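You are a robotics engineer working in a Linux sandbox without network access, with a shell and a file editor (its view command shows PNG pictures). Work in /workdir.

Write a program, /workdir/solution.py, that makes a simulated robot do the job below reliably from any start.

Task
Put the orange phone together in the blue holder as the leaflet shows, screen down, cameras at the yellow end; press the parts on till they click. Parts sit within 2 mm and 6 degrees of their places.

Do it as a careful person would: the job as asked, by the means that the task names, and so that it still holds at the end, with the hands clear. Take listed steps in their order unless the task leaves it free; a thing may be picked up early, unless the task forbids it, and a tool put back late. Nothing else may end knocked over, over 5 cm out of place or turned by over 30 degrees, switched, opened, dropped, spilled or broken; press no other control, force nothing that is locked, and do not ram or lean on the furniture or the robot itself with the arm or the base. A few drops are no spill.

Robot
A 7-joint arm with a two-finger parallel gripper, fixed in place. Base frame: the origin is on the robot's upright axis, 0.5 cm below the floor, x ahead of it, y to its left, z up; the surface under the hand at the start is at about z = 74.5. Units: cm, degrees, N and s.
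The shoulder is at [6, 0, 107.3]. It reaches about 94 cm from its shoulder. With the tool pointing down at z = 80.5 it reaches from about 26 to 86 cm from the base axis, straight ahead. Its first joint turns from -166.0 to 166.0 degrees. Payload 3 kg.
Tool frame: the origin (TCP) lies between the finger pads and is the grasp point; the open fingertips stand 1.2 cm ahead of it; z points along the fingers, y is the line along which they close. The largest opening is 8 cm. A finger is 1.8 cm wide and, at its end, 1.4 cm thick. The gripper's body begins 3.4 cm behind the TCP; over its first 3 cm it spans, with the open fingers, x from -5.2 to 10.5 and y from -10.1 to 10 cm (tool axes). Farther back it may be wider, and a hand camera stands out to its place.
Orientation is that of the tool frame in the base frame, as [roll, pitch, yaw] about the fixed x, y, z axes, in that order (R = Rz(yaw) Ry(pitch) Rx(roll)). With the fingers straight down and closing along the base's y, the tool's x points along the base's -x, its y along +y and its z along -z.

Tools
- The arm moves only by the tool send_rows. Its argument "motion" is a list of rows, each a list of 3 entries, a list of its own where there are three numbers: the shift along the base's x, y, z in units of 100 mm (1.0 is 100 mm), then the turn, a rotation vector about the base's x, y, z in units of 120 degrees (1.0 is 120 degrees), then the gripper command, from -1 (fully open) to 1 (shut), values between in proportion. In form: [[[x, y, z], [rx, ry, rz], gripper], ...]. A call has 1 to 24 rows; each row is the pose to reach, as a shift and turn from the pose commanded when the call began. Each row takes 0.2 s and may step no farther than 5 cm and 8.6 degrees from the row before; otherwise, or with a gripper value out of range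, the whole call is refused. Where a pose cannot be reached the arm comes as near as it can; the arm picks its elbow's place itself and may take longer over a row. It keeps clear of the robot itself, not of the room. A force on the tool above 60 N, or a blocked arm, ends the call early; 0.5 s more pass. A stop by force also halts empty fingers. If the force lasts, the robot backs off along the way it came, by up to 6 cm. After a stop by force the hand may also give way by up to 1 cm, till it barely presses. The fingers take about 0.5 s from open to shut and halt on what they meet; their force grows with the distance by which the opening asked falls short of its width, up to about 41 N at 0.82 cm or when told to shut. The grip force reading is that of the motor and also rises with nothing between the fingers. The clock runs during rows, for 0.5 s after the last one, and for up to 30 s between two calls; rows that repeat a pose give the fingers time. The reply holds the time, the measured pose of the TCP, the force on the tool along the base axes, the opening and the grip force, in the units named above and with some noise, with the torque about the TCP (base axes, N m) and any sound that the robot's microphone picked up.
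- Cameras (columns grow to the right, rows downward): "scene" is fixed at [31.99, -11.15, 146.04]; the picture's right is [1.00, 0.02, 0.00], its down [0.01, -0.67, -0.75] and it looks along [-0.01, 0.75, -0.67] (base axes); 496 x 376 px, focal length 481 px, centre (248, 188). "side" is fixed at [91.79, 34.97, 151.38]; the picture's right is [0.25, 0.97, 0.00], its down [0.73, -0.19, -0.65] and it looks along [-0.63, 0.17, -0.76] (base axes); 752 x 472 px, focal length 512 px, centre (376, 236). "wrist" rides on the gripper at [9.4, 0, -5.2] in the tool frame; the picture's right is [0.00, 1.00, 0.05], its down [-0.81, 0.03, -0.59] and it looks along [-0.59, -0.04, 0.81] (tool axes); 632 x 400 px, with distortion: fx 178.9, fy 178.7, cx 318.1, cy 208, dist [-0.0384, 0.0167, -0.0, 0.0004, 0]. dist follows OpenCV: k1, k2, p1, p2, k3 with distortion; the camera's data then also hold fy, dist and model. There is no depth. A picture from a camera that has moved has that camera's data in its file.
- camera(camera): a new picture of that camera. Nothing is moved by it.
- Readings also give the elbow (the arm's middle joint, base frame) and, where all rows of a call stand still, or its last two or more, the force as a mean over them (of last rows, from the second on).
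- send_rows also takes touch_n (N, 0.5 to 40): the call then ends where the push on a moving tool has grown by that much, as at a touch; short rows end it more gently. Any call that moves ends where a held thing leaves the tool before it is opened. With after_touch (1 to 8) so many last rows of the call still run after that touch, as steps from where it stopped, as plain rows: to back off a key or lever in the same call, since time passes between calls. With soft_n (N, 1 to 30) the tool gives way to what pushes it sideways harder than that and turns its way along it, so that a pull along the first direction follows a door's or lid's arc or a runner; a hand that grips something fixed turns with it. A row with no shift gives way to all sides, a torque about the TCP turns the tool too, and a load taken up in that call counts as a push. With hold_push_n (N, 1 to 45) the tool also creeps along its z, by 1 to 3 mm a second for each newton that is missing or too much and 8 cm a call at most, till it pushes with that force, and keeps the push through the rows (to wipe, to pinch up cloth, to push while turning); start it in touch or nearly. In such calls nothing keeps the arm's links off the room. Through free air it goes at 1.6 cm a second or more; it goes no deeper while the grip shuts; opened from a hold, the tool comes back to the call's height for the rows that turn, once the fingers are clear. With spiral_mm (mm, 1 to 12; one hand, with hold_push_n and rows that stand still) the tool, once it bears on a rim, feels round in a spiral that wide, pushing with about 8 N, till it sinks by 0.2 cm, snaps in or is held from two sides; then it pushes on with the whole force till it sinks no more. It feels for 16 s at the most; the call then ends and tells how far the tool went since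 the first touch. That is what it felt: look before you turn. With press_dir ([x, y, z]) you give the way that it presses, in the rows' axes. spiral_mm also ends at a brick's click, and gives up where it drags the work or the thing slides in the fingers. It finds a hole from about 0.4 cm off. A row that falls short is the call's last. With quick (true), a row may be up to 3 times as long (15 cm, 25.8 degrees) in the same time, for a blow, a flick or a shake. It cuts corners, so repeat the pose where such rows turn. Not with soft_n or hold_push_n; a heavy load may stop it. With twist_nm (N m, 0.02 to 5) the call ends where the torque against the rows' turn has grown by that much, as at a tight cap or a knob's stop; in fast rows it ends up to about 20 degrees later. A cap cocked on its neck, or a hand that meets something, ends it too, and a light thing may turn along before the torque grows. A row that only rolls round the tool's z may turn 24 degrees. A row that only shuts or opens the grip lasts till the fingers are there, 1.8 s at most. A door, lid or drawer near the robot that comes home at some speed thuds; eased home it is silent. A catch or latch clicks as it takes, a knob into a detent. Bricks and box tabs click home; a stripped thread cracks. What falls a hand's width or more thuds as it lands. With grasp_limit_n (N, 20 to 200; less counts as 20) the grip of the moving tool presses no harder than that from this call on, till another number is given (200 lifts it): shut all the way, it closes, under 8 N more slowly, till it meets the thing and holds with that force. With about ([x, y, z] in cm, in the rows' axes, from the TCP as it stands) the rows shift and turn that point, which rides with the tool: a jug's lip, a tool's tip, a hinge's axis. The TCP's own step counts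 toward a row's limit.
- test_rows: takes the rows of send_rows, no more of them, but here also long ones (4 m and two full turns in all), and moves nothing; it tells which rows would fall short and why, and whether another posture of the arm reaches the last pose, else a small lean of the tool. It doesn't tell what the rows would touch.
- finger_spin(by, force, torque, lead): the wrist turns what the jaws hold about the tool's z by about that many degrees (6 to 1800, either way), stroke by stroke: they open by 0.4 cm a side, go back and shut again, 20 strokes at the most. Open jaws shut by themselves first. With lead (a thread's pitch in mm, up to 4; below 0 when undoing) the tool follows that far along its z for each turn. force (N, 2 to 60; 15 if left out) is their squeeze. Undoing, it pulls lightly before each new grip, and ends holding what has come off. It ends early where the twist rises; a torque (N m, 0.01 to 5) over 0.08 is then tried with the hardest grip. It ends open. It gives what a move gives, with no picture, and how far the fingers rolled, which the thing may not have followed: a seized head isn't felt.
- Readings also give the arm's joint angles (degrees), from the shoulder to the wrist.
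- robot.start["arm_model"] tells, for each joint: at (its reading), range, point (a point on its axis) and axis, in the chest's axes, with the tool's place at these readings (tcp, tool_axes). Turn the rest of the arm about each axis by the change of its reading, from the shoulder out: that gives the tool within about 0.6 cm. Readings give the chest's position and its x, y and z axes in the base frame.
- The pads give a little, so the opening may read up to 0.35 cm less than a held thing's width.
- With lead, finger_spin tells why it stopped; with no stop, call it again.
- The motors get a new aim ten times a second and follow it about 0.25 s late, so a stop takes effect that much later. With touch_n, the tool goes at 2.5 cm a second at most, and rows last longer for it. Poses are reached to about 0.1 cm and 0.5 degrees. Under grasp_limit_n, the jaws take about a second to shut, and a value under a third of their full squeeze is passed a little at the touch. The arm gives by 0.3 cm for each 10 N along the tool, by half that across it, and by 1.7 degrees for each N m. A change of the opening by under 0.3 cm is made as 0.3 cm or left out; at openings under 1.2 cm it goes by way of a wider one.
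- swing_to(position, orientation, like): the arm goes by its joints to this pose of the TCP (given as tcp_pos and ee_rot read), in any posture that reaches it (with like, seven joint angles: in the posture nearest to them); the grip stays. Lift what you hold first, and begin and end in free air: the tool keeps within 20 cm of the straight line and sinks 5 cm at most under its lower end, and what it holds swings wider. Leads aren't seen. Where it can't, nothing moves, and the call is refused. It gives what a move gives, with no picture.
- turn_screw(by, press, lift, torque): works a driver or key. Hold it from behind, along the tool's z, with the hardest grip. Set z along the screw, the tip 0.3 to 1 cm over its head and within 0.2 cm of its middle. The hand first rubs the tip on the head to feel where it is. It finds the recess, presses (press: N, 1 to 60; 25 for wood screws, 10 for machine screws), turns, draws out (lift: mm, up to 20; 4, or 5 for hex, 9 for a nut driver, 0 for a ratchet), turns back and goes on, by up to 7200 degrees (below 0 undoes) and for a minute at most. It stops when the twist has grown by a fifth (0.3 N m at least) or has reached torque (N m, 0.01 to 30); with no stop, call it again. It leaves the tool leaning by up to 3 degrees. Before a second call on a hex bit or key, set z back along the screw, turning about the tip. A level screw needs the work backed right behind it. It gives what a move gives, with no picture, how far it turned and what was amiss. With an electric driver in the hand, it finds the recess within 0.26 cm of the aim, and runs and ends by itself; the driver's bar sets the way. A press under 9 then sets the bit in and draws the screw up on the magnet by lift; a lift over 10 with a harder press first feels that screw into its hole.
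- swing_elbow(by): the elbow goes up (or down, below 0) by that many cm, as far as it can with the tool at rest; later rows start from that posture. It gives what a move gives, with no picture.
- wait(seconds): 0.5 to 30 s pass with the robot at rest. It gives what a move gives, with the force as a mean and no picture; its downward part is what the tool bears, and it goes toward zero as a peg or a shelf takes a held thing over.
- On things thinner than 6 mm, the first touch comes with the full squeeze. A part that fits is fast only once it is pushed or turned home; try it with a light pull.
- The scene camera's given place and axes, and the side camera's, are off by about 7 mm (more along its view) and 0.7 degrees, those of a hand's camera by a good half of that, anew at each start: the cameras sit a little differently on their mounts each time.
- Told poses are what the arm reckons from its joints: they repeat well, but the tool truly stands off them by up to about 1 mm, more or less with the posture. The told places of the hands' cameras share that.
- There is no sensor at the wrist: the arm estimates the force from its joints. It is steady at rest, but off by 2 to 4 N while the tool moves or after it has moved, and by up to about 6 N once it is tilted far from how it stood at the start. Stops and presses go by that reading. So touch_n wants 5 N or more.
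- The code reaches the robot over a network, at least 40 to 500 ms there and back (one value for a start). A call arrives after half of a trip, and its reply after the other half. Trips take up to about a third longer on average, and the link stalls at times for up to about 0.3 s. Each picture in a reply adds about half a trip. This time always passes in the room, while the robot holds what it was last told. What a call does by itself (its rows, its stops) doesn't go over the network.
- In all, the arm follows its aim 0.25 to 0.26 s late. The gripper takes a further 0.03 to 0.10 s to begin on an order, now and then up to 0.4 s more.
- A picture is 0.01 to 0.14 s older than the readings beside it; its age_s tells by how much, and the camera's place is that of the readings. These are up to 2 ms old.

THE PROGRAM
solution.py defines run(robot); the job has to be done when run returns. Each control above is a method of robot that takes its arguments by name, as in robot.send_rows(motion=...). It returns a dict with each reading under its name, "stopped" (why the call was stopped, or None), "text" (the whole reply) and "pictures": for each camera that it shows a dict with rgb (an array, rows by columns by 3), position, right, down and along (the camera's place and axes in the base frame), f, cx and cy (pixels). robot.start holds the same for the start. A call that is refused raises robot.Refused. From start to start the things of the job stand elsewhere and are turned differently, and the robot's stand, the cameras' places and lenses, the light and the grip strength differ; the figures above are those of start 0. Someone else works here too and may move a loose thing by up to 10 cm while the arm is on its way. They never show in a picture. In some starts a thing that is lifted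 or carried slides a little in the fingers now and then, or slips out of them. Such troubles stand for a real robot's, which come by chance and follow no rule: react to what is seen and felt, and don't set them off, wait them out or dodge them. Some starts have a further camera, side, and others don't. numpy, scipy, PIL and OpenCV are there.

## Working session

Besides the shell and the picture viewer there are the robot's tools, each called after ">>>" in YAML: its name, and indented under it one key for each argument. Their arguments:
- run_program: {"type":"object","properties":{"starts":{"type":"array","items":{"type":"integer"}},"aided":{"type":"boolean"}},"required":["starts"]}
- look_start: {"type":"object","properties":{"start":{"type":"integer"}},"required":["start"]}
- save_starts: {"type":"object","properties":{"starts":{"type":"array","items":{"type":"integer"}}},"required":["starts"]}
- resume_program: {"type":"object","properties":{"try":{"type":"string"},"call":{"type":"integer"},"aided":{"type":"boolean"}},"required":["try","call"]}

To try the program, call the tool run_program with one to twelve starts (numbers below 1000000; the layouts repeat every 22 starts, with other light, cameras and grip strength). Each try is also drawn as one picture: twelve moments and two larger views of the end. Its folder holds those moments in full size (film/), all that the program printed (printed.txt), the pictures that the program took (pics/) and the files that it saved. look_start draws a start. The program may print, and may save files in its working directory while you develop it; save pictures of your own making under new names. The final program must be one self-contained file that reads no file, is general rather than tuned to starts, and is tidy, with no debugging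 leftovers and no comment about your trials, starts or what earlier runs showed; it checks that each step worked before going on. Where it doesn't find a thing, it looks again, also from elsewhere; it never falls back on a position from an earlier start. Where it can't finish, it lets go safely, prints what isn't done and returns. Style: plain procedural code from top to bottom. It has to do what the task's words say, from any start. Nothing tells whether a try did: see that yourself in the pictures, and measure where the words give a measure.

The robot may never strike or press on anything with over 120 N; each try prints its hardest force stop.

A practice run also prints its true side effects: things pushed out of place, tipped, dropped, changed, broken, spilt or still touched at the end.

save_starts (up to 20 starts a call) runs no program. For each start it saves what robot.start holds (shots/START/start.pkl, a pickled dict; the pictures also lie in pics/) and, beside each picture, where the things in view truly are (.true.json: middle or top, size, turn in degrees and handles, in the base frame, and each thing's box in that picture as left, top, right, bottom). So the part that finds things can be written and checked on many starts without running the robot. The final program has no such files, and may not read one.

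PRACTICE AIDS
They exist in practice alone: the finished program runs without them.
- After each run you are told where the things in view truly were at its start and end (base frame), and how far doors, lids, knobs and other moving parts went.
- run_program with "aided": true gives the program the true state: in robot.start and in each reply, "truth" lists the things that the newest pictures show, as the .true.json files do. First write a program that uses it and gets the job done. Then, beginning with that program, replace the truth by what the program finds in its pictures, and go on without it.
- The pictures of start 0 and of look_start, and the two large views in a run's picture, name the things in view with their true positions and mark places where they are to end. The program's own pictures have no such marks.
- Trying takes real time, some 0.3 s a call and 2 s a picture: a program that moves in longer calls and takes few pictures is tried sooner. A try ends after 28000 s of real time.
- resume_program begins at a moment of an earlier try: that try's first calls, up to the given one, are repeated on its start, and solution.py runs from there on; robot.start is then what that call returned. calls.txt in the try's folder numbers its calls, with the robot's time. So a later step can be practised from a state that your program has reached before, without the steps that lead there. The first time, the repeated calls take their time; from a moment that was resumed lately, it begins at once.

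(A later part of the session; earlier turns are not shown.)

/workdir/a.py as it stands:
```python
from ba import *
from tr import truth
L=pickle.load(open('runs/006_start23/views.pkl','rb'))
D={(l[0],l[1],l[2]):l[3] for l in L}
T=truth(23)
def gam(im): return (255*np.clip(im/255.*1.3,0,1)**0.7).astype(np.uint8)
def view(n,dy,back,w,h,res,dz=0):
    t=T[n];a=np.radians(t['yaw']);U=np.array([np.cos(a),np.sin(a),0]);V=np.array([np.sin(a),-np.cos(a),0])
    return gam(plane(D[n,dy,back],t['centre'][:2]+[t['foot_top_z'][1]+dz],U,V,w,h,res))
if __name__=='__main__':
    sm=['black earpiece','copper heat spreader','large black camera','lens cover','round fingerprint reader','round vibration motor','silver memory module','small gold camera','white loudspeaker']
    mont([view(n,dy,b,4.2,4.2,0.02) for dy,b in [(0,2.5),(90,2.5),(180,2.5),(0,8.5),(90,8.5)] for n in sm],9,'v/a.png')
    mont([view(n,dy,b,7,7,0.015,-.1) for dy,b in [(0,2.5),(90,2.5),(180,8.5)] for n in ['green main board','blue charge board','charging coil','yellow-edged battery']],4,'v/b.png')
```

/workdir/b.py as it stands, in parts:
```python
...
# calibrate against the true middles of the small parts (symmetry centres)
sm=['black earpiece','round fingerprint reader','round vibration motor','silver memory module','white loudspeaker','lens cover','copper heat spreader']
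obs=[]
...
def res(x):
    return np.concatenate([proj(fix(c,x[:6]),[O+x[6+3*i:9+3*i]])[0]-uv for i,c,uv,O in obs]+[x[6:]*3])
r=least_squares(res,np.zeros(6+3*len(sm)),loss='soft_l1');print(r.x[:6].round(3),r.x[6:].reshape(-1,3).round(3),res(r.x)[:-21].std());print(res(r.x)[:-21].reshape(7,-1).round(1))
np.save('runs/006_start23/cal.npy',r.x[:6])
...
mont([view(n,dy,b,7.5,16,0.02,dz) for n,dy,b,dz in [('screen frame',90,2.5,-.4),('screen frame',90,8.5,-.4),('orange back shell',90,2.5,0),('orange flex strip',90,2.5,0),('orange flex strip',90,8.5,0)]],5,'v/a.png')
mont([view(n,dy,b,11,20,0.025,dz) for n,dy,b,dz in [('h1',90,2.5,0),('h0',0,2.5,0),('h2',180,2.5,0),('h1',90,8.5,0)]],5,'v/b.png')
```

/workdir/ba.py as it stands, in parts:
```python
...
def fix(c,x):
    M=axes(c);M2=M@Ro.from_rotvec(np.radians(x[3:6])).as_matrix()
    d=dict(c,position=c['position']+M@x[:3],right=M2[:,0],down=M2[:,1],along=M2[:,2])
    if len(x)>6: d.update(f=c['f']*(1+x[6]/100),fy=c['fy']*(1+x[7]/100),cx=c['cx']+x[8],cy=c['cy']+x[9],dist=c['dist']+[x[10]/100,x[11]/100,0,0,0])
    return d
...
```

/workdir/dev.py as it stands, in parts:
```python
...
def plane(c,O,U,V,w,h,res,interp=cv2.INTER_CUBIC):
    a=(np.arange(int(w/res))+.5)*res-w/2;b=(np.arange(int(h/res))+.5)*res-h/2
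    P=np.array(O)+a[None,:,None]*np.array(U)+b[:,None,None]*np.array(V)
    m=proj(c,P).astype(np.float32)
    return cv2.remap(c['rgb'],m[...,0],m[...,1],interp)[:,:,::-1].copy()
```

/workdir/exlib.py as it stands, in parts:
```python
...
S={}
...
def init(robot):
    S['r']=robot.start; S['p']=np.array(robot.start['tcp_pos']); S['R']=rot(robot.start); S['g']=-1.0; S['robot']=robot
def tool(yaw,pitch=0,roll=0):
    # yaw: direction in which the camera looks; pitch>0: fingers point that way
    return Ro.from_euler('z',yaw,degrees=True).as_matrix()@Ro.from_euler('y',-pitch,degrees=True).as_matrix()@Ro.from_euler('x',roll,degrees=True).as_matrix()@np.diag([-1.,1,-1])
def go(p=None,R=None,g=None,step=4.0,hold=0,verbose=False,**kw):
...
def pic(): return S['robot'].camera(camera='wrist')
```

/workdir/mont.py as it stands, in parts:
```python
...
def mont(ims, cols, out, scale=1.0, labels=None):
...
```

View /workdir/v/a.png

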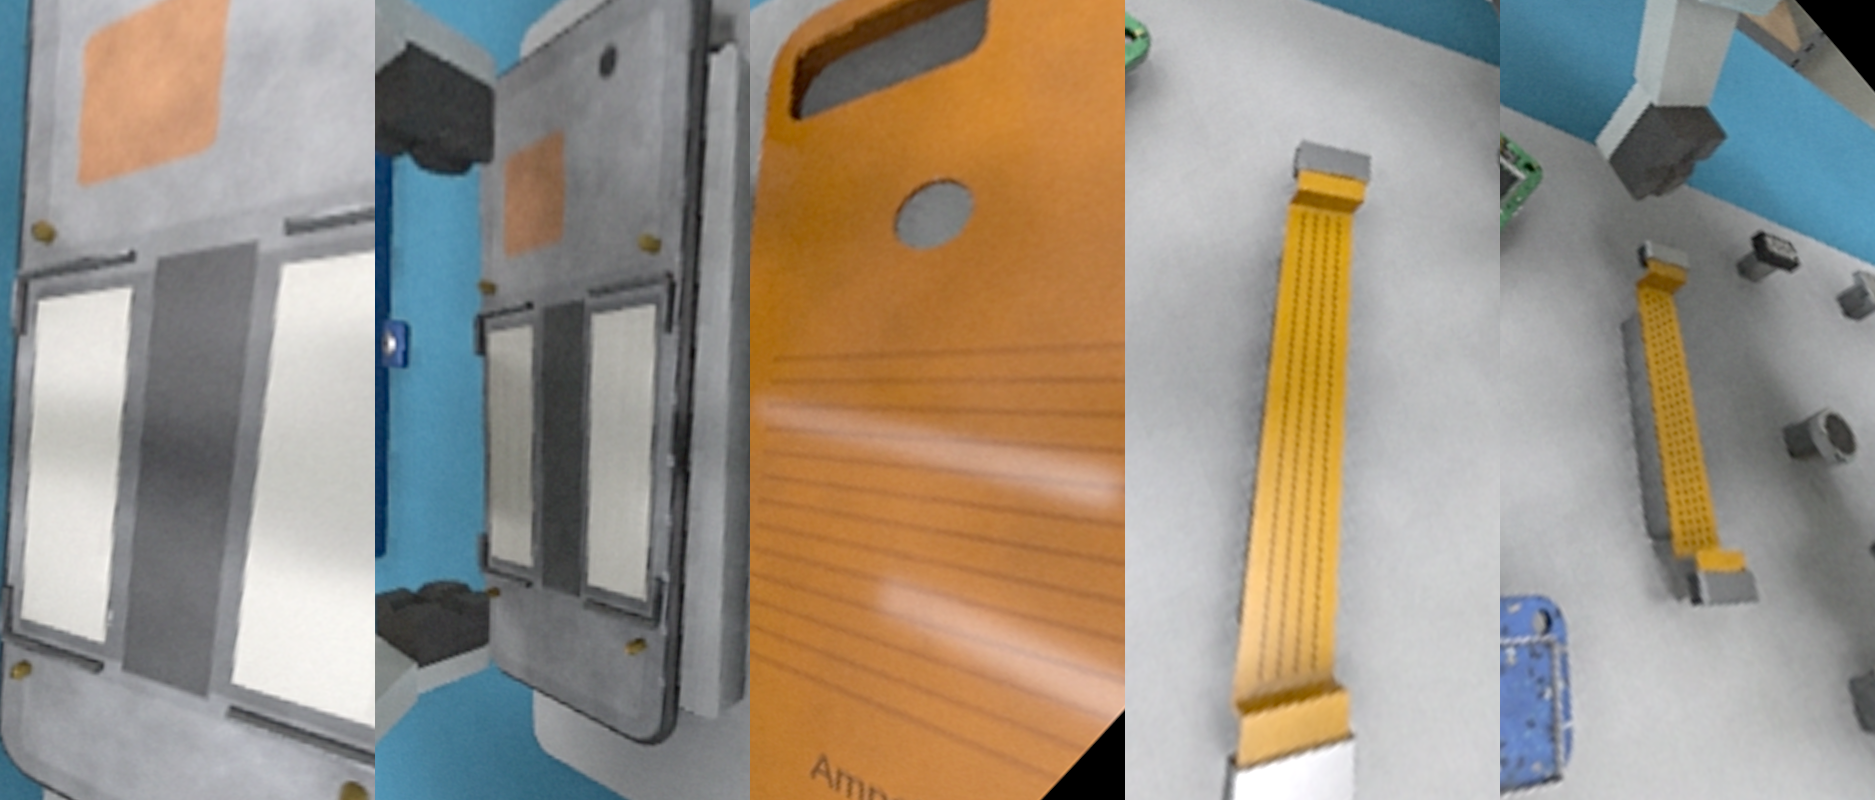

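View /workdir/v/b.png

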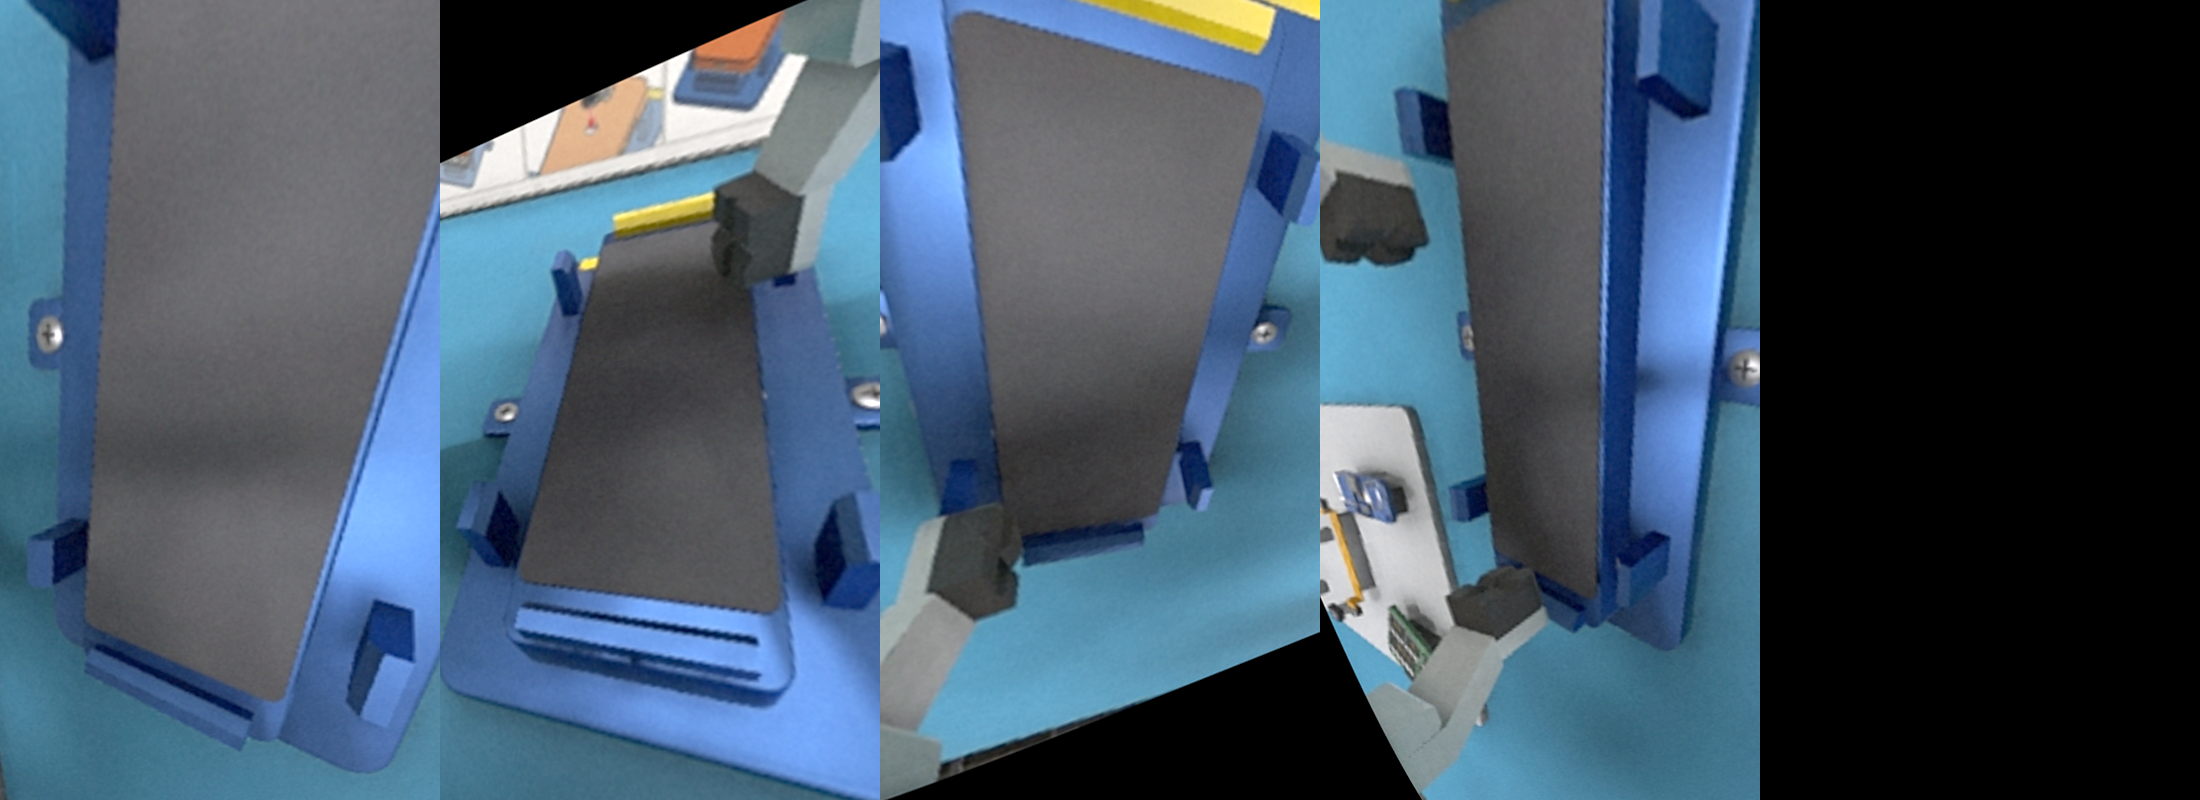

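```bash
cd /workdir; sed -i "s/,'lens cover','copper heat spreader'\]/,'lens cover']/; s/+\[x\[6:\]\*3\])/+[x[6:]*8,x[3:6]*3])/; s/reshape(7,-1)/reshape(6,-1)/; s/,5,'v\/b.png')/,4,'v\/b.png')/" b.py; python3 b.py
```

```text
[-0.004  0.337  0.213  0.009  0.154 -0.255] [[-0.048 -0.001  0.017]
 [ 0.03  -0.017 -0.009]
 [ 0.016  0.035  0.032]
 [-0.02   0.041 -0.042]
 [-0.052  0.024 -0.007]
 [ 0.002  0.013  0.011]] 0.38111226713818175
[[ 0.1  0.1  0.6  0.  -0.3 -0.4 -0.3 -0.2 -0.   0.5  0.2  0. ]
 [-0.3 -1.7 -0.1  0.4 -0.4 -0.2 -0.4  0.2 -0.2 -0.1 -0.6  0.1]
 [ 0.   0.4  0.5  0.4 -0.1 -0.   1.2 -1.2  0.   0.2 -0.1 -0.1]
 [ 0.3  0.1  0.2  0.3  0.2 -0.2  0.1  0.1  0.   0.1  0.5 -0.2]
 [-0.1  0.2 -0.4  0.1  0.3  0.4  0.1 -0.1 -0.1  0.   0.3 -0.4]
 [-0.3 -0.4 -0.1 -0.  -0.   0.4 -0.2  0.3  0.1 -0.1 -0.  -0.2]]
```

View /workdir/v/a.png

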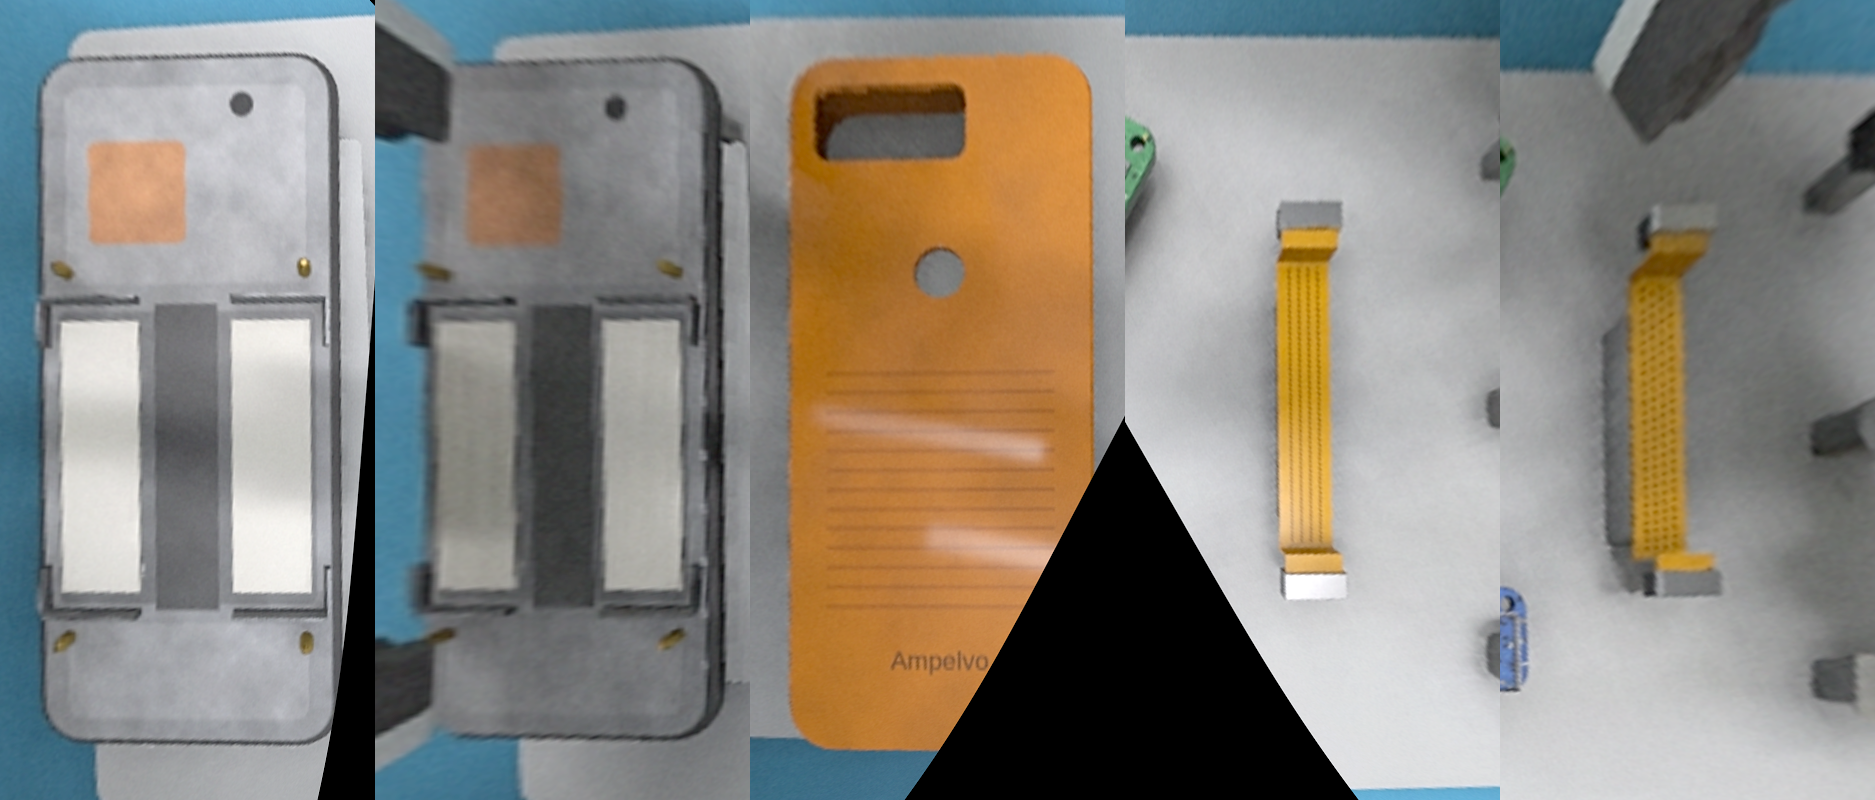

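View /workdir/v/b.png

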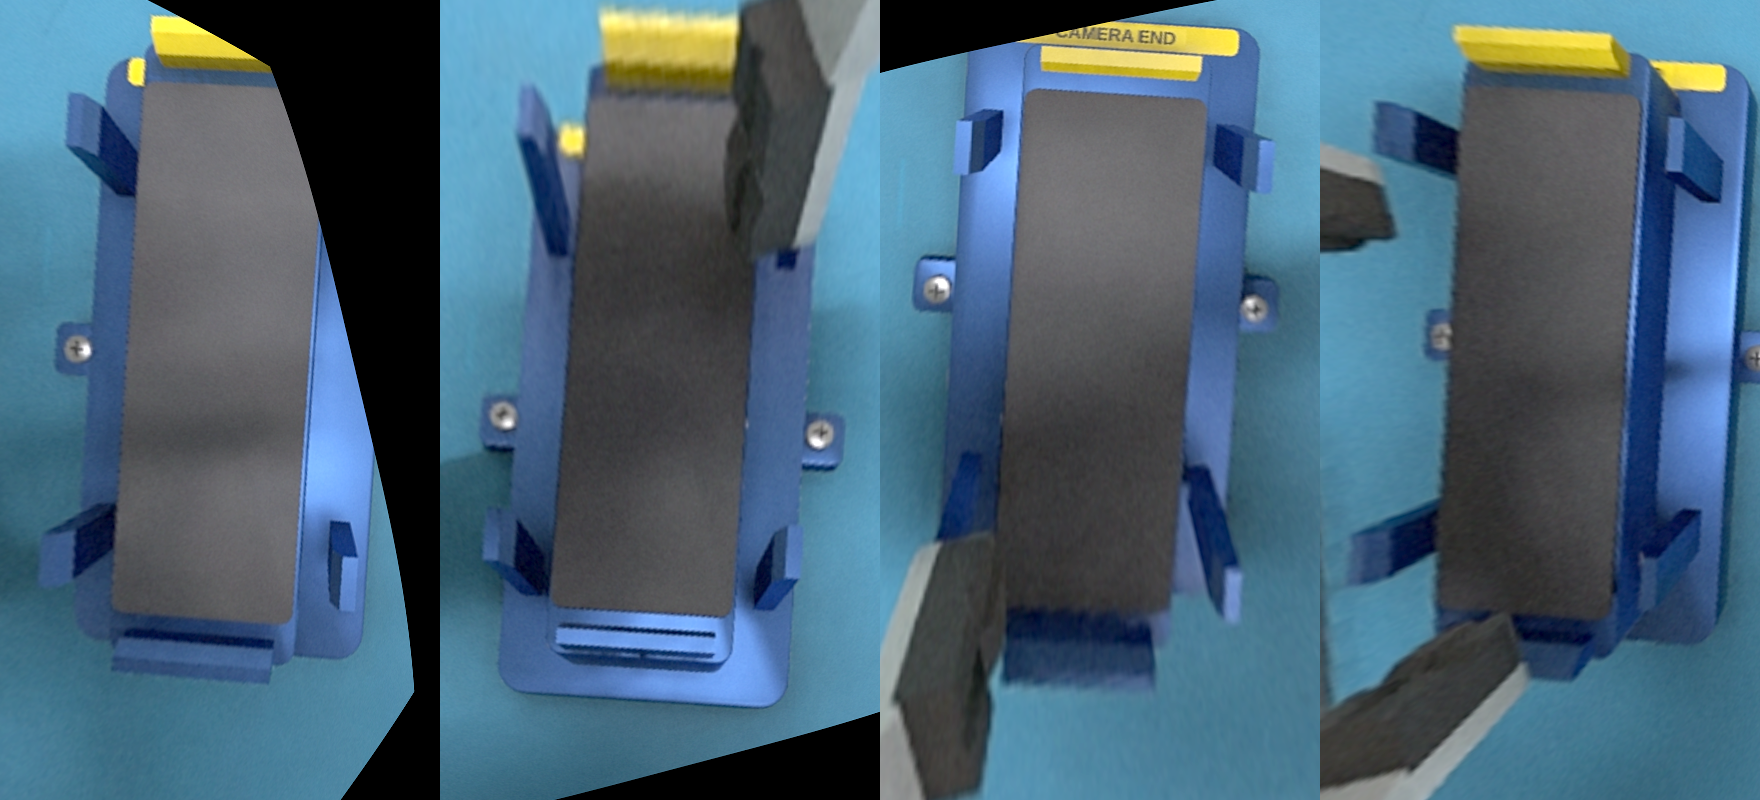

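```bash
cd /workdir; cat > ex1.py <<'E'
def show(tag,r): print(tag,'cmd',S['p'].round(2),r['tcp_pos'],r['ee_rot'],r['contact_force'],r.get('mean force'),r['opening'],r['grasp_force'],r['stopped'],r['t'])
def run(robot):
    init(robot)
    T={t['name']:t for t in robot.start['truth']}
    log=[]
    R=tool(2.5)
    go([64.2,21.7,80],R,hold=2)
    for g in (-1,-.5,0,.5,1):
        r=go(g=g,hold=2); show('g',r); log.append(('g',g,r['opening'],pic()['pictures']['wrist'],r['tcp_pos'],r['ee_rot']))
    for d in ([0,0,-2],[0.03,0,0],[0.03,0,0],[0.03,0,0],[-0.03,0,0],[-0.03,0,0],[-0.03,0,0],[0,0.03,0],[0,0.03,0],[0,-0.03,0],[0,-0.03,0],[0,0,0],[0,0,-.3],[0,0,-.3],[0,0,.05],[0,0,.05]):
        show('s',go(S['p']+d))
    r=go(S['p']+[0,0,-2],step=0.1,touch_n=6); print(r['text'])
    for d in (0,-.1,-.1,-.2,-.2,-.2,.4,.2,.2,.2,.2):
        show('p',go(S['p']+[0,0,d],hold=2))
    r=go(hold=10,hold_push_n=30); print(r['text'])
    show('h',go(hold=2))
    show('up',go(S['p']+[0,0,8],g=-1))
    T['holder']=dict(centre=[64.2,21.7,75])
    for n,yaw,dist in [('holder',2,14),('screen frame',8,14),('yellow-edged battery',8,10),('orange back shell',10,14),('charging coil',199,9),('lens cover',189,8),('large black camera',189,8),('white loudspeaker',189,8),('blue charge board',189,8),('green main board',0,10),('black earpiece',9,8),('copper heat spreader',9,8),('round vibration motor',-81,8)]:
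        R=tool(yaw,40); c=np.array(T[n]['centre'])-dist*np.array([np.cos(np.radians(yaw)),np.sin(np.radians(yaw)),0]); c[2]=77.3
        q=c-R@np.array([9.4,0,-5.2])
        y0=S.get('yaw',0)
        go(S['p']+[0,0,6]); go(None,tool(y0)); go(q+[0,0,6],tool((y0+yaw)/2)); go(None,tool(yaw)); S['yaw']=yaw
        go(q+[0,0,6],R); r=go(q,R,hold=2,touch_n=10); log.append((n,0,0,pic()['pictures']['wrist']))
    go(S['p']+[0,0,6])
    pickle.dump(log,open('views.pkl','wb'))
E
cat exlib.py ex1.py > solution.py
```

```text
(no output)
```

>>> run_program:
  starts: [23]
  aided: true

```text
start 23: the program ran to its end; ended at 179 s after 134 calls; force stops 0; side effects: none; picture: runs/007_start23/film.png
truly, at the start (base frame, cm): screen frame middle [64.8, 5.9, 75.2], turned -82.0 degrees; orange flex strip middle [51.4, 39.6, 75.1], turned 99.0 degrees; green main board middle [47.6, 32.5, 75.0], turned -108.0 degrees; blue charge board middle [57.1, 34.7, 75.1], turned 101.0 degrees; black earpiece middle [44.8, 43.7, 75.0], turned 99.0 degrees; silver memory module middle [43.9, 48.9, 75.0], turned 99.0 degrees; copper heat spreader middle [43.1, 53.9, 74.9], turned -81.0 degrees; large black camera middle [54.8, 56.2, 75.1], turned 111.0 degrees; small gold camera middle [49.7, 49.9, 75.1], turned 99.0 degrees; round vibration motor middle [48.8, 55.1, 75.0], turned 99.0 degrees; white loudspeaker middle [56.4, 45.6, 75.0], turned 99.0 degrees; yellow-edged battery middle [62.0, -6.1, 75.1], turned 98.0 degrees; charging coil middle [71.3, -5.4, 75.0], turned -71.0 degrees; orange back shell middle [67.3, -15.5, 75.2], turned -79.0 degrees; lens cover middle [55.5, 51.4, 75.0], turned 116.0 degrees; round fingerprint reader middle [50.7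, 44.7, 75.0], turned -75.0 degrees
truly, at the end (base frame, cm): screen frame middle [64.8, 5.9, 75.2], turned -82.0 degrees; orange flex strip middle [51.4, 39.6, 75.1], turned 99.0 degrees; green main board middle [47.6, 32.5, 75.0], turned -108.0 degrees; blue charge board middle [57.1, 34.7, 75.1], turned 101.0 degrees; black earpiece middle [44.8, 43.7, 75.0], turned 99.0 degrees; silver memory module middle [43.9, 48.9, 75.0], turned 99.0 degrees; copper heat spreader middle [43.1, 53.9, 74.9], turned -81.0 degrees; large black camera middle [54.8, 56.2, 75.1], turned 111.0 degrees; small gold camera middle [49.7, 49.9, 75.1], turned 99.0 degrees; round vibration motor middle [48.8, 55.1, 75.0], turned 99.0 degrees; white loudspeaker middle [56.4, 45.6, 75.0], turned 99.0 degrees; yellow-edged battery middle [62.0, -6.1, 75.1], turned 98.0 degrees; charging coil middle [71.3, -5.4, 75.0], turned -71.0 degrees; orange back shell middle [67.3, -15.5, 75.2], turned -79.0 degrees; lens cover middle [55.5, 51.4, 75.0], turned 116.0 degrees; round fingerprint reader middle [50.7, 44.7, 75.0], turned -75.0 degrees
.1]
joints allow a turn about the tool's z of: [120.0, -290.0]
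chest position: [0.0, -0.0, 107.29]
chest axes: [[1.0, 0.0, 0.0], [0.0, 1.0, 0.0], [0.0, 0.0, 1.0]]
err [-0.03 -0.03 -1.82] t: 55.8
tcp_pos: [60.72, 21.55, 83.54]
ee_rot: [-179.9, 40.0, -177.9]
contact_force: [1.2, 0.7, 2.2]
moment: [0.01, 0.19, -0.12]
opening: 8.0
grasp_force: 0.0
joint angles: [67.7, 41.1, -46.6, 136.6, -15.7, -23.4, 52.5]
elbow: [21.08, 20.89, 127.4]
joints allow a turn about the tool's z of: [150.0, -310.0]
chest position: [0.0, -0.0, 107.29]
chest axes: [[1.0, 0.0, 0.0], [0.0, 1.0, 0.0], [0.0, 0.0, 1.0]]
err [ 0.03 -0.09 -1.76] t: 57.5
tcp_pos: [60.78, 21.49, 83.6]
ee_rot: [-179.7, 0.3, -177.8]
contact_force: [-0.8, -0.8, 1.1]
moment: [0.0, -0.22, 0.02]
opening: 8.0
grasp_force: 0.1
joint angles: [12.2, 27.6, 9.2, 118.9, -8.3, 33.9, 25.1]
elbow: [27.1, 5.88, 131.51]
joints allow a turn about the tool's z of: [130.0, -260.0]
chest position: [0.0, -0.0, 107.29]
chest axes: [[1.0, 0.0, 0.0], [0.0, 1.0, 0.0], [0.0, 0.0, 1.0]]
err [ 0.05 -0.09 -1.8 ] t: 59.1
tcp_pos: [61.43, 5.33, 83.56]
ee_rot: [179.9, 0.1, -175.0]
contact_force: [0.6, 0.2, 1.1]
moment: [-0.06, 0.04, 0.07]
opening: 8.0
grasp_force: 0.0
joint angles: [-2.4, 23.6, 7.5, 125.8, -5.7, 30.7, 4.4]
elbow: [26.2, 0.2, 132.99]
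joints allow a turn about the tool's z of: [160.0, -250.0]
chest position: [0.0, -0.0, 107.29]
chest axes: [[1.0, 0.0, 0.0], [0.0, 1.0, 0.0], [0.0, 0.0, 1.0]]
err [ 0.04 -0.04 -1.8 ] t: 59.9
tcp_pos: [61.42, 5.38, 83.56]
ee_rot: [-180.0, 0.1, -171.9]
contact_force: [0.5, -0.7, 0.9]
moment: [0.0, 0.0, -0.12]
opening: 8.0
grasp_force: 0.1
joint angles: [-2.8, 23.6, 8.0, 125.8, -6.3, 30.8, 1.7]
elbow: [26.2, 0.2, 132.99]
joints allow a turn about the tool's z of: [160.0, -240.0]
chest position: [0.0, -0.0, 107.29]
chest axes: [[1.0, 0.0, 0.0], [0.0, 1.0, 0.0], [0.0, 0.0, 1.0]]
err [ 0.06  0.08 -1.71] t: 61.6
tcp_pos: [61.44, 5.5, 83.65]
ee_rot: [-179.8, 40.1, -171.8]
contact_force: [0.8, -0.8, 1.8]
moment: [-0.01, 0.18, 0.2]
opening: 8.0
grasp_force: 0.2
joint angles: [0.1, 29.3, 4.8, 143.6, -1.1, -32.7, -3.6]
elbow: [28.61, 0.69, 130.81]
joints allow a turn about the tool's z of: [120.0, -220.0]
chest position: [0.0, 0.01, 107.29]
chest axes: [[1.0, 0.0001, 0.0], [-0.0001, 1.0, -0.0001], [0.0, 0.0001, 1.0]]
stopped None
stopped None
stopped None
stopped None
stopped None
stopped None
stopped None
stopped None
stopped None
stopped None
stopped None
stopped None
stopped None
stopped None
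stopped None
```

```bash
cd /workdir; head -110 runs/007_start23/printed.txt | grep -v -E '^(chest|joint|elbow|moment|opening|grasp_f|ee_rot|mean f|contact_f)' | cut -c1-220; python3 -c "
from ba import *
L=pickle.load(open('runs/007_start23/views.pkl','rb'))
def gam(im): return (255*np.clip(im/255.*1.3,0,1)**0.6).astype(np.uint8)
mont([gam(l[3]['rgb'][110:340,160:480,::-1]) for l in L[2:]],4,'v/a.png',1.5,labels=[l[0] for l in L[2:]])"
```

```text
g cmd [64.2 21.7 80. ] [64.17, 21.66, 80.02] [179.8, -0.1, -177.6] [0.2, -1.0, 0.3] [0.25, -1.0, 0.34] 8.0 0.1 None 3.9
g cmd [64.2 21.7 80. ] [64.17, 21.66, 80.01] [179.8, -0.1, -177.6] [0.2, -1.1, 0.3] [0.25, -1.01, 0.31] 6.0 0.1 None 5.5
g cmd [64.2 21.7 80. ] [64.17, 21.66, 80.01] [179.8, -0.1, -177.6] [0.3, -1.0, 0.3] [0.26, -1.02, 0.31] 4.0 0.0 None 7.1
g cmd [64.2 21.7 80. ] [64.17, 21.66, 80.01] [179.8, -0.1, -177.6] [0.3, -1.0, 0.3] [0.25, -1.02, 0.3] 2.0 0.1 None 8.5
g cmd [64.2 21.7 80. ] [64.17, 21.66, 80.01] [179.8, -0.1, -177.6] [0.3, -1.0, 0.3] [0.23, -1.02, 0.29] 0.0 33.0 None 10.1
s cmd [64.2 21.7 78. ] [64.24, 21.68, 78.09] [179.8, -0.1, -177.6] [-1.0, -0.5, 1.0] None 0.0 33.7 None 11.2
s cmd [64.23 21.7  78.  ] [64.24, 21.68, 77.99] [179.8, -0.1, -177.6] [-0.8, 0.4, -0.1] None 0.0 32.9 None 12.0
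s cmd [64.26 21.7  78.  ] [64.25, 21.68, 78.0] [179.8, -0.1, -177.6] [-0.8, 0.4, -0.1] None 0.0 33.3 None 12.8
s cmd [64.29 21.7  78.  ] [64.24, 21.67, 77.99] [179.8, -0.1, -177.6] [-0.8, 0.4, -0.1] None 0.0 33.3 None 13.6
s cmd [64.26 21.7  78.  ] [64.24, 21.67, 77.99] [179.8, -0.1, -177.6] [-0.7, 0.4, -0.1] None 0.0 33.3 None 14.4
s cmd [64.23 21.7  78.  ] [64.24, 21.67, 77.99] [179.8, -0.1, -177.6] [-0.7, 0.4, -0.1] None 0.0 33.9 None 15.3
s cmd [64.2 21.7 78. ] [64.24, 21.68, 77.99] [179.8, -0.1, -177.6] [-0.7, 0.5, 0.0] None 0.0 33.2 None 16.1
s cmd [64.2  21.73 78.  ] [64.24, 21.68, 77.99] [179.8, -0.1, -177.6] [-0.8, 0.4, -0.1] None 0.0 33.2 None 16.9
s cmd [64.2  21.76 78.  ] [64.14, 21.71, 77.97] [179.8, -0.1, -177.6] [-0.6, 0.1, -0.1] None 0.0 33.0 None 17.8
s cmd [64.2  21.73 78.  ] [64.14, 21.7, 77.97] [179.8, -0.1, -177.6] [-0.6, 0.1, -0.1] None 0.0 33.6 None 18.7
s cmd [64.2 21.7 78. ] [64.19, 21.68, 77.96] [179.8, -0.2, -177.6] [-0.7, 0.3, -0.7] None 0.0 33.2 None 19.6
s cmd [64.2 21.7 78. ] [64.19, 21.71, 77.99] [179.8, -0.1, -177.6] [-0.7, 0.2, -0.7] [-0.62, 0.24, -0.67] 0.0 33.5 None 20.4
s cmd [64.2 21.7 77.7] [64.22, 21.71, 77.73] [179.8, -0.1, -177.6] [-0.3, -0.4, 0.0] None 0.0 33.0 None 21.2
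s cmd [64.2 21.7 77.4] [64.19, 21.71, 77.35] [179.8, -0.2, -177.6] [0.2, -0.5, 0.5] None 0.0 34.0 None 22.1
s cmd [64.2  21.7  77.45] [64.22, 21.71, 77.49] [179.8, -0.1, -177.6] [-0.9, 0.5, 0.4] None 0.0 32.9 None 23.0
s cmd [64.2 21.7 77.5] [64.21, 21.7, 77.46] [179.8, -0.1, -177.6] [-0.9, 0.5, 0.3] None 0.0 33.3 None 23.8
stopped stopped in row 12: the force on the tool changed by as much as was asked; the commanded pose now lies on the row's line, as far along as the tool got
t: 26.9
tcp_pos: [64.19, 21.72, 76.7]
stopped in row 12: the force on the tool changed by as much as was asked; the commanded pose now lies on the row's line, as far along as the tool got
p cmd [64.19 21.72 76.7 ] [64.19, 21.72, 76.7] [179.8, -0.1, -177.6] [-1.1, -0.4, 1.2] [-1.13, -0.43, 1.26] 0.0 33.2 None 28.1
p cmd [64.19 21.72 76.6 ] [64.19, 21.72, 76.7] [179.9, -0.1, -177.6] [-1.6, -0.6, 3.5] [-1.77, -0.69, 3.39] 0.0 33.0 None 29.4
p cmd [64.19 21.72 76.5 ] [64.19, 21.72, 76.7] [179.9, 0.0, -177.6] [-2.6, -1.0, 5.7] [-2.6, -1.04, 5.72] 0.0 33.4 None 30.6
err [0.   0.   0.39] t: 31.8
tcp_pos: [64.19, 21.72, 76.69]
p cmd [64.19 21.72 76.3 ] [64.19, 21.72, 76.69] [180.0, 0.0, -177.6] [-4.3, -1.9, 10.1] [-4.4, -1.82, 9.99] 0.0 32.8 None 31.8
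err [0.   0.   0.59] t: 33.0
tcp_pos: [64.19, 21.72, 76.69]
p cmd [64.19 21.72 76.1 ] [64.19, 21.72, 76.69] [180.0, 0.0, -177.6] [-6.1, -2.6, 14.2] [-6.16, -2.53, 14.23] 0.0 33.7 None 33.0
err [0.   0.   0.79] t: 34.3
tcp_pos: [64.19, 21.72, 76.69]
p cmd [64.19 21.72 75.9 ] [64.19, 21.72, 76.69] [180.0, 0.0, -177.6] [-8.0, -3.3, 18.4] [-8.03, -3.23, 18.44] 0.0 33.3 None 34.3
err [0.   0.   0.39] t: 35.5
tcp_pos: [64.19, 21.72, 76.69]
p cmd [64.19 21.72 76.3 ] [64.19, 21.72, 76.69] [180.0, 0.0, -177.6] [-4.3, -1.8, 9.9] [-4.26, -1.83, 9.93] 0.0 33.3 None 35.5
p cmd [64.19 21.72 76.5 ] [64.19, 21.72, 76.69] [180.0, 0.0, -177.6] [-2.5, -1.1, 5.7] [-2.42, -1.08, 5.69] 0.0 33.1 None 36.8
p cmd [64.19 21.72 76.7 ] [64.18, 21.72, 76.7] [179.9, 0.0, -177.6] [-0.9, -0.3, 1.3] [-0.82, -0.39, 1.57] 0.0 33.3 None 38.0
p cmd [64.19 21.72 76.9 ] [64.19, 21.68, 76.87] [179.9, 0.0, -177.6] [-0.6, -0.6, 0.3] [-0.66, -0.59, 0.3] 0.0 33.7 None 39.2
p cmd [64.19 21.72 77.1 ] [64.19, 21.69, 77.08] [179.9, 0.0, -177.6] [-0.2, -0.6, 0.5] [-0.21, -0.51, 0.61] 0.0 33.2 None 40.5
err [-0.01 -0.02 -0.44] t: 43.3
tcp_pos: [64.18, 21.7, 76.66]
```

View /workdir/v/a.png

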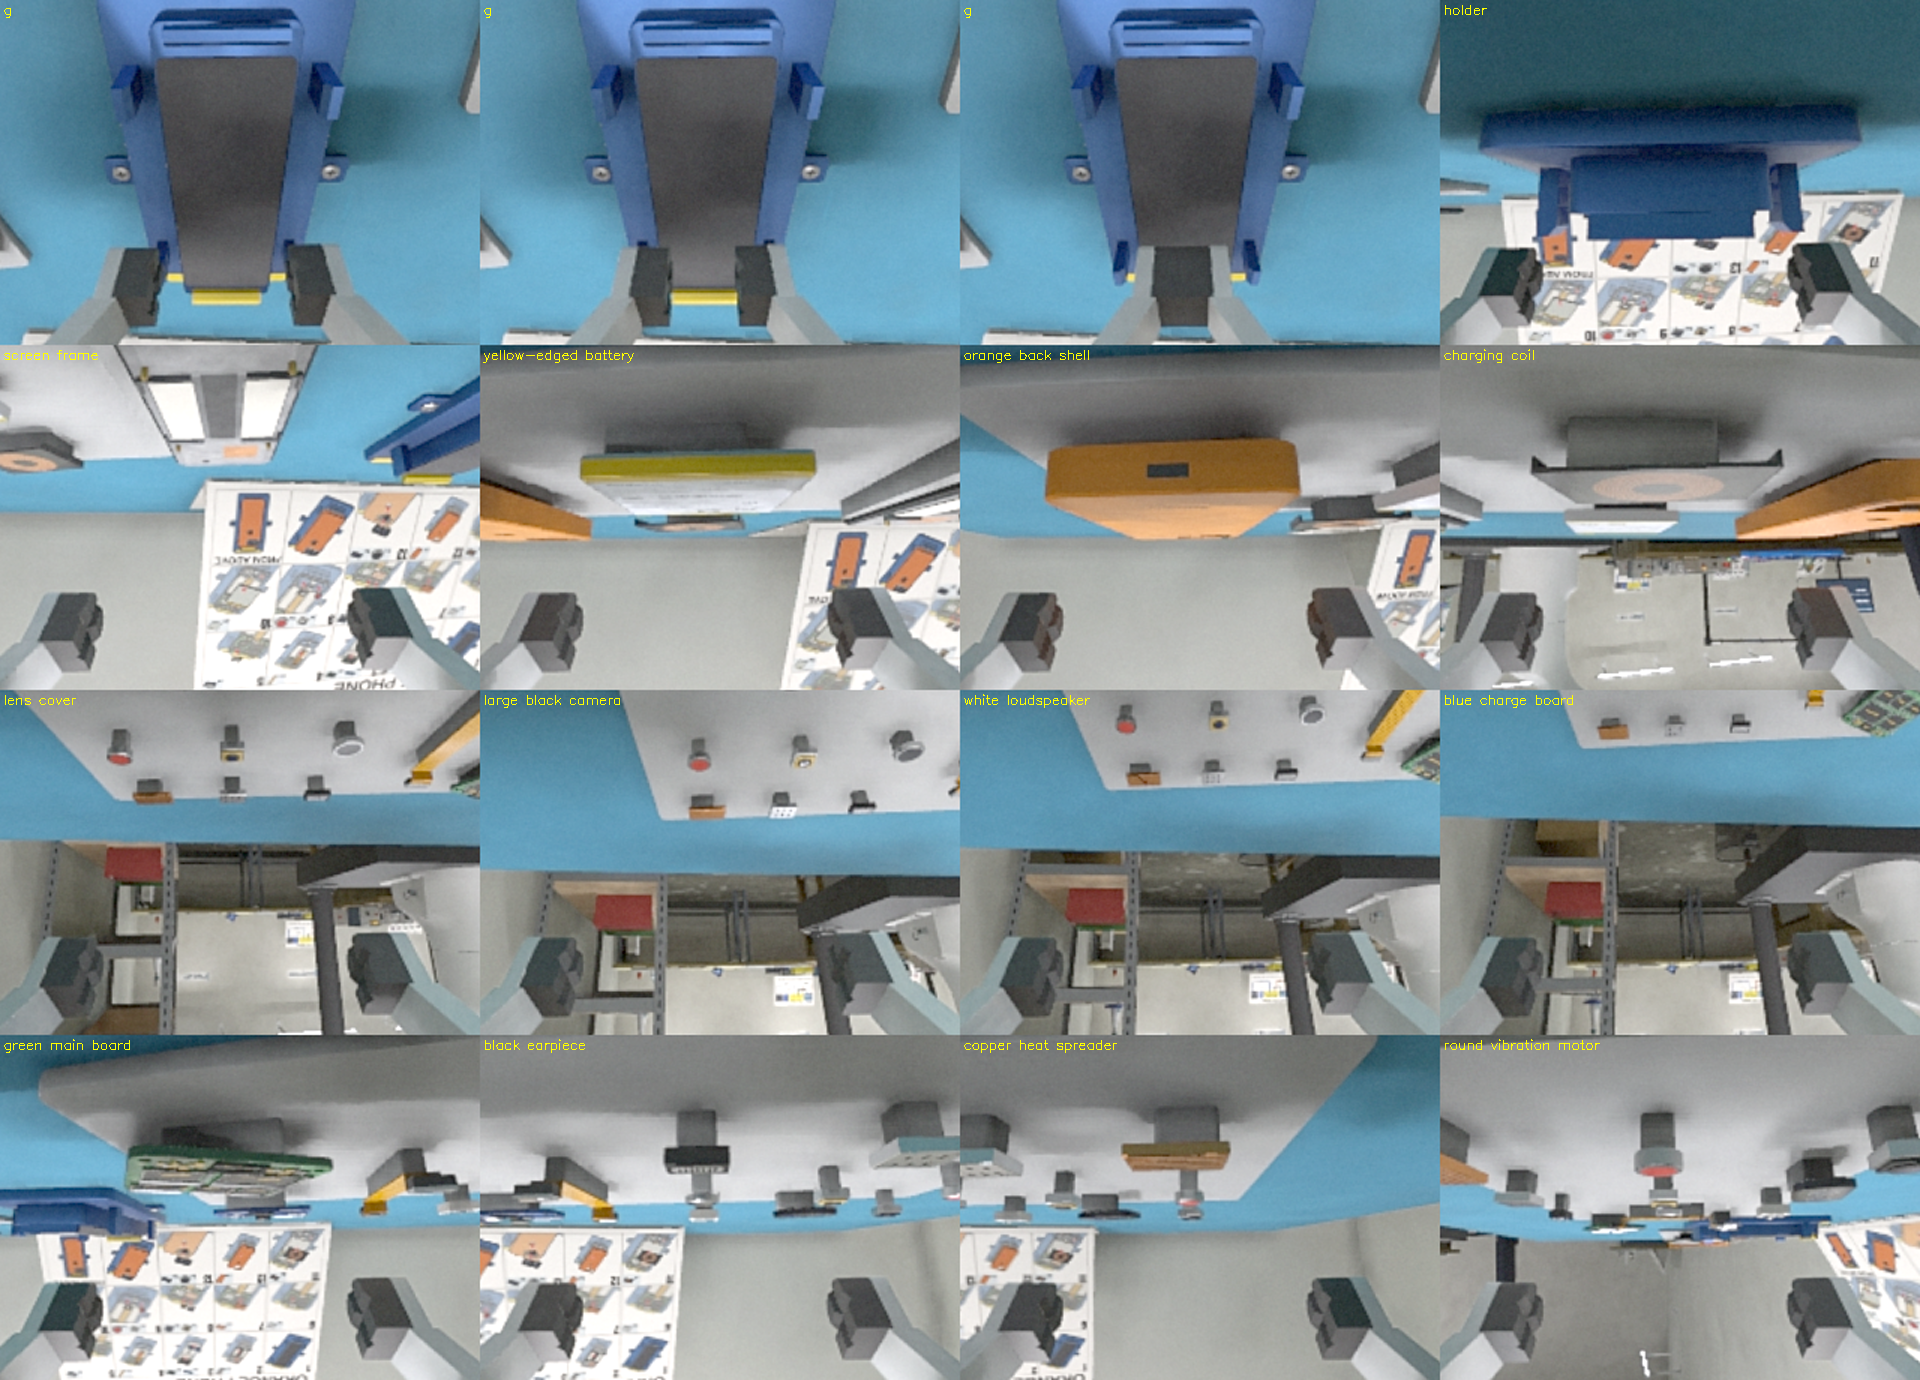

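```bash
cd /workdir; grep -n -A34 't: 43.3' runs/007_start23/printed.txt | grep -v -E '(chest|joints|elbow|opening|grasp_f)' | sed -n '7,24p' | cut -c1-260; grep -E '^(h|up) cmd' runs/007_start23/printed.txt; grep -A9 '^t: 26.9' runs/007_start23/printed.txt | grep joint; python3 -c "
from ba import *
L=pickle.load(open('runs/007_start23/views.pkl','rb'))
x=np.load('runs/006_start23/cal.npy')
def gam(im): return (255*np.clip(im/255.*2,0,1)**0.6).astype(np.uint8)
o=[]
for l in (L[0],L[2],L[4]):
    c=fix(l[3],x);R=Ro.from_euler('xyz',l[5],degrees=True).as_matrix();p=np.array(l[4])
    o.append(gam(plane(c,p+R@[.9,l[2]/2,0],R[:,1],R[:,2],5,5,0.012)))
l=L[0];c=fix(l[3],x);o.append(gam(plane(c,p+R@[0,4,0],R[:,0],R[:,2],5,5,0.012)))
D={l[0]:l[3] for l in L}
o+=[cv2.resize(gam(D[n]['rgb'][y-30:y+30,u-30:u+30,::-1])[::-1,::-1],(416,416),interpolation=cv2.INTER_CUBIC) for n,u,y in [('holder',240,250),('charging coil',232,190),('green main board',452,205),('round vibration motor',305,188)]]
mont(o,4,'v/a.png')"
```

```text
107-joint angles: [16.4, 40.3, 4.0, 109.1, -4.9, 30.8, 21.3]
112:t: 43.3
113-tcp_pos: [64.18, 21.7, 76.66]
114-ee_rot: [180.0, 0.0, -177.6]
115-contact_force: [-12.6, -4.3, 30.4]
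116-mean force: [-10.71, -3.6, 25.85]
117-moment: [-0.23, 0.19, -0.02]
120-joint angles: [16.4, 40.3, 4.0, 109.1, -4.9, 30.8, 21.3]
125-err [-0.01 -0.02 -0.44] t: 44.5
126-tcp_pos: [64.18, 21.7, 76.66]
127-ee_rot: [180.0, 0.0, -177.6]
128-contact_force: [-12.6, -4.3, 30.4]
129-mean force: [-12.61, -4.26, 30.43]
130-moment: [-0.24, 0.2, -0.03]
133-joint angles: [16.4, 40.3, 4.0, 109.1, -4.9, 30.8, 21.3]
138-h cmd [64.19 21.72 77.1 ] [64.18, 21.7, 76.66] [180.0, 0.0, -177.6] [-12.6, -4.3, 30.4] [-12.61, -4.26, 30.43] 0.0 32.7 None 44.5
139-err [ 0.02 -0.07 -1.76] t: 45.7
140-tcp_pos: [64.21, 21.65, 83.34]
h cmd [64.19 21.72 77.1 ] [64.18, 21.7, 76.66] [180.0, 0.0, -177.6] [-12.6, -4.3, 30.4] [-12.61, -4.26, 30.43] 0.0 32.7 None 44.5
up cmd [64.19 21.72 85.1 ] [64.21, 21.65, 83.34] [180.0, 0.1, -177.6] [0.5, -0.8, 0.3] None 8.0 0.1 None 45.7
joint angles: [16.2, 40.1, 4.2, 109.3, -4.8, 30.9, 21.1]
joints allow a turn about the tool's z of: [130.0, -260.0]
```

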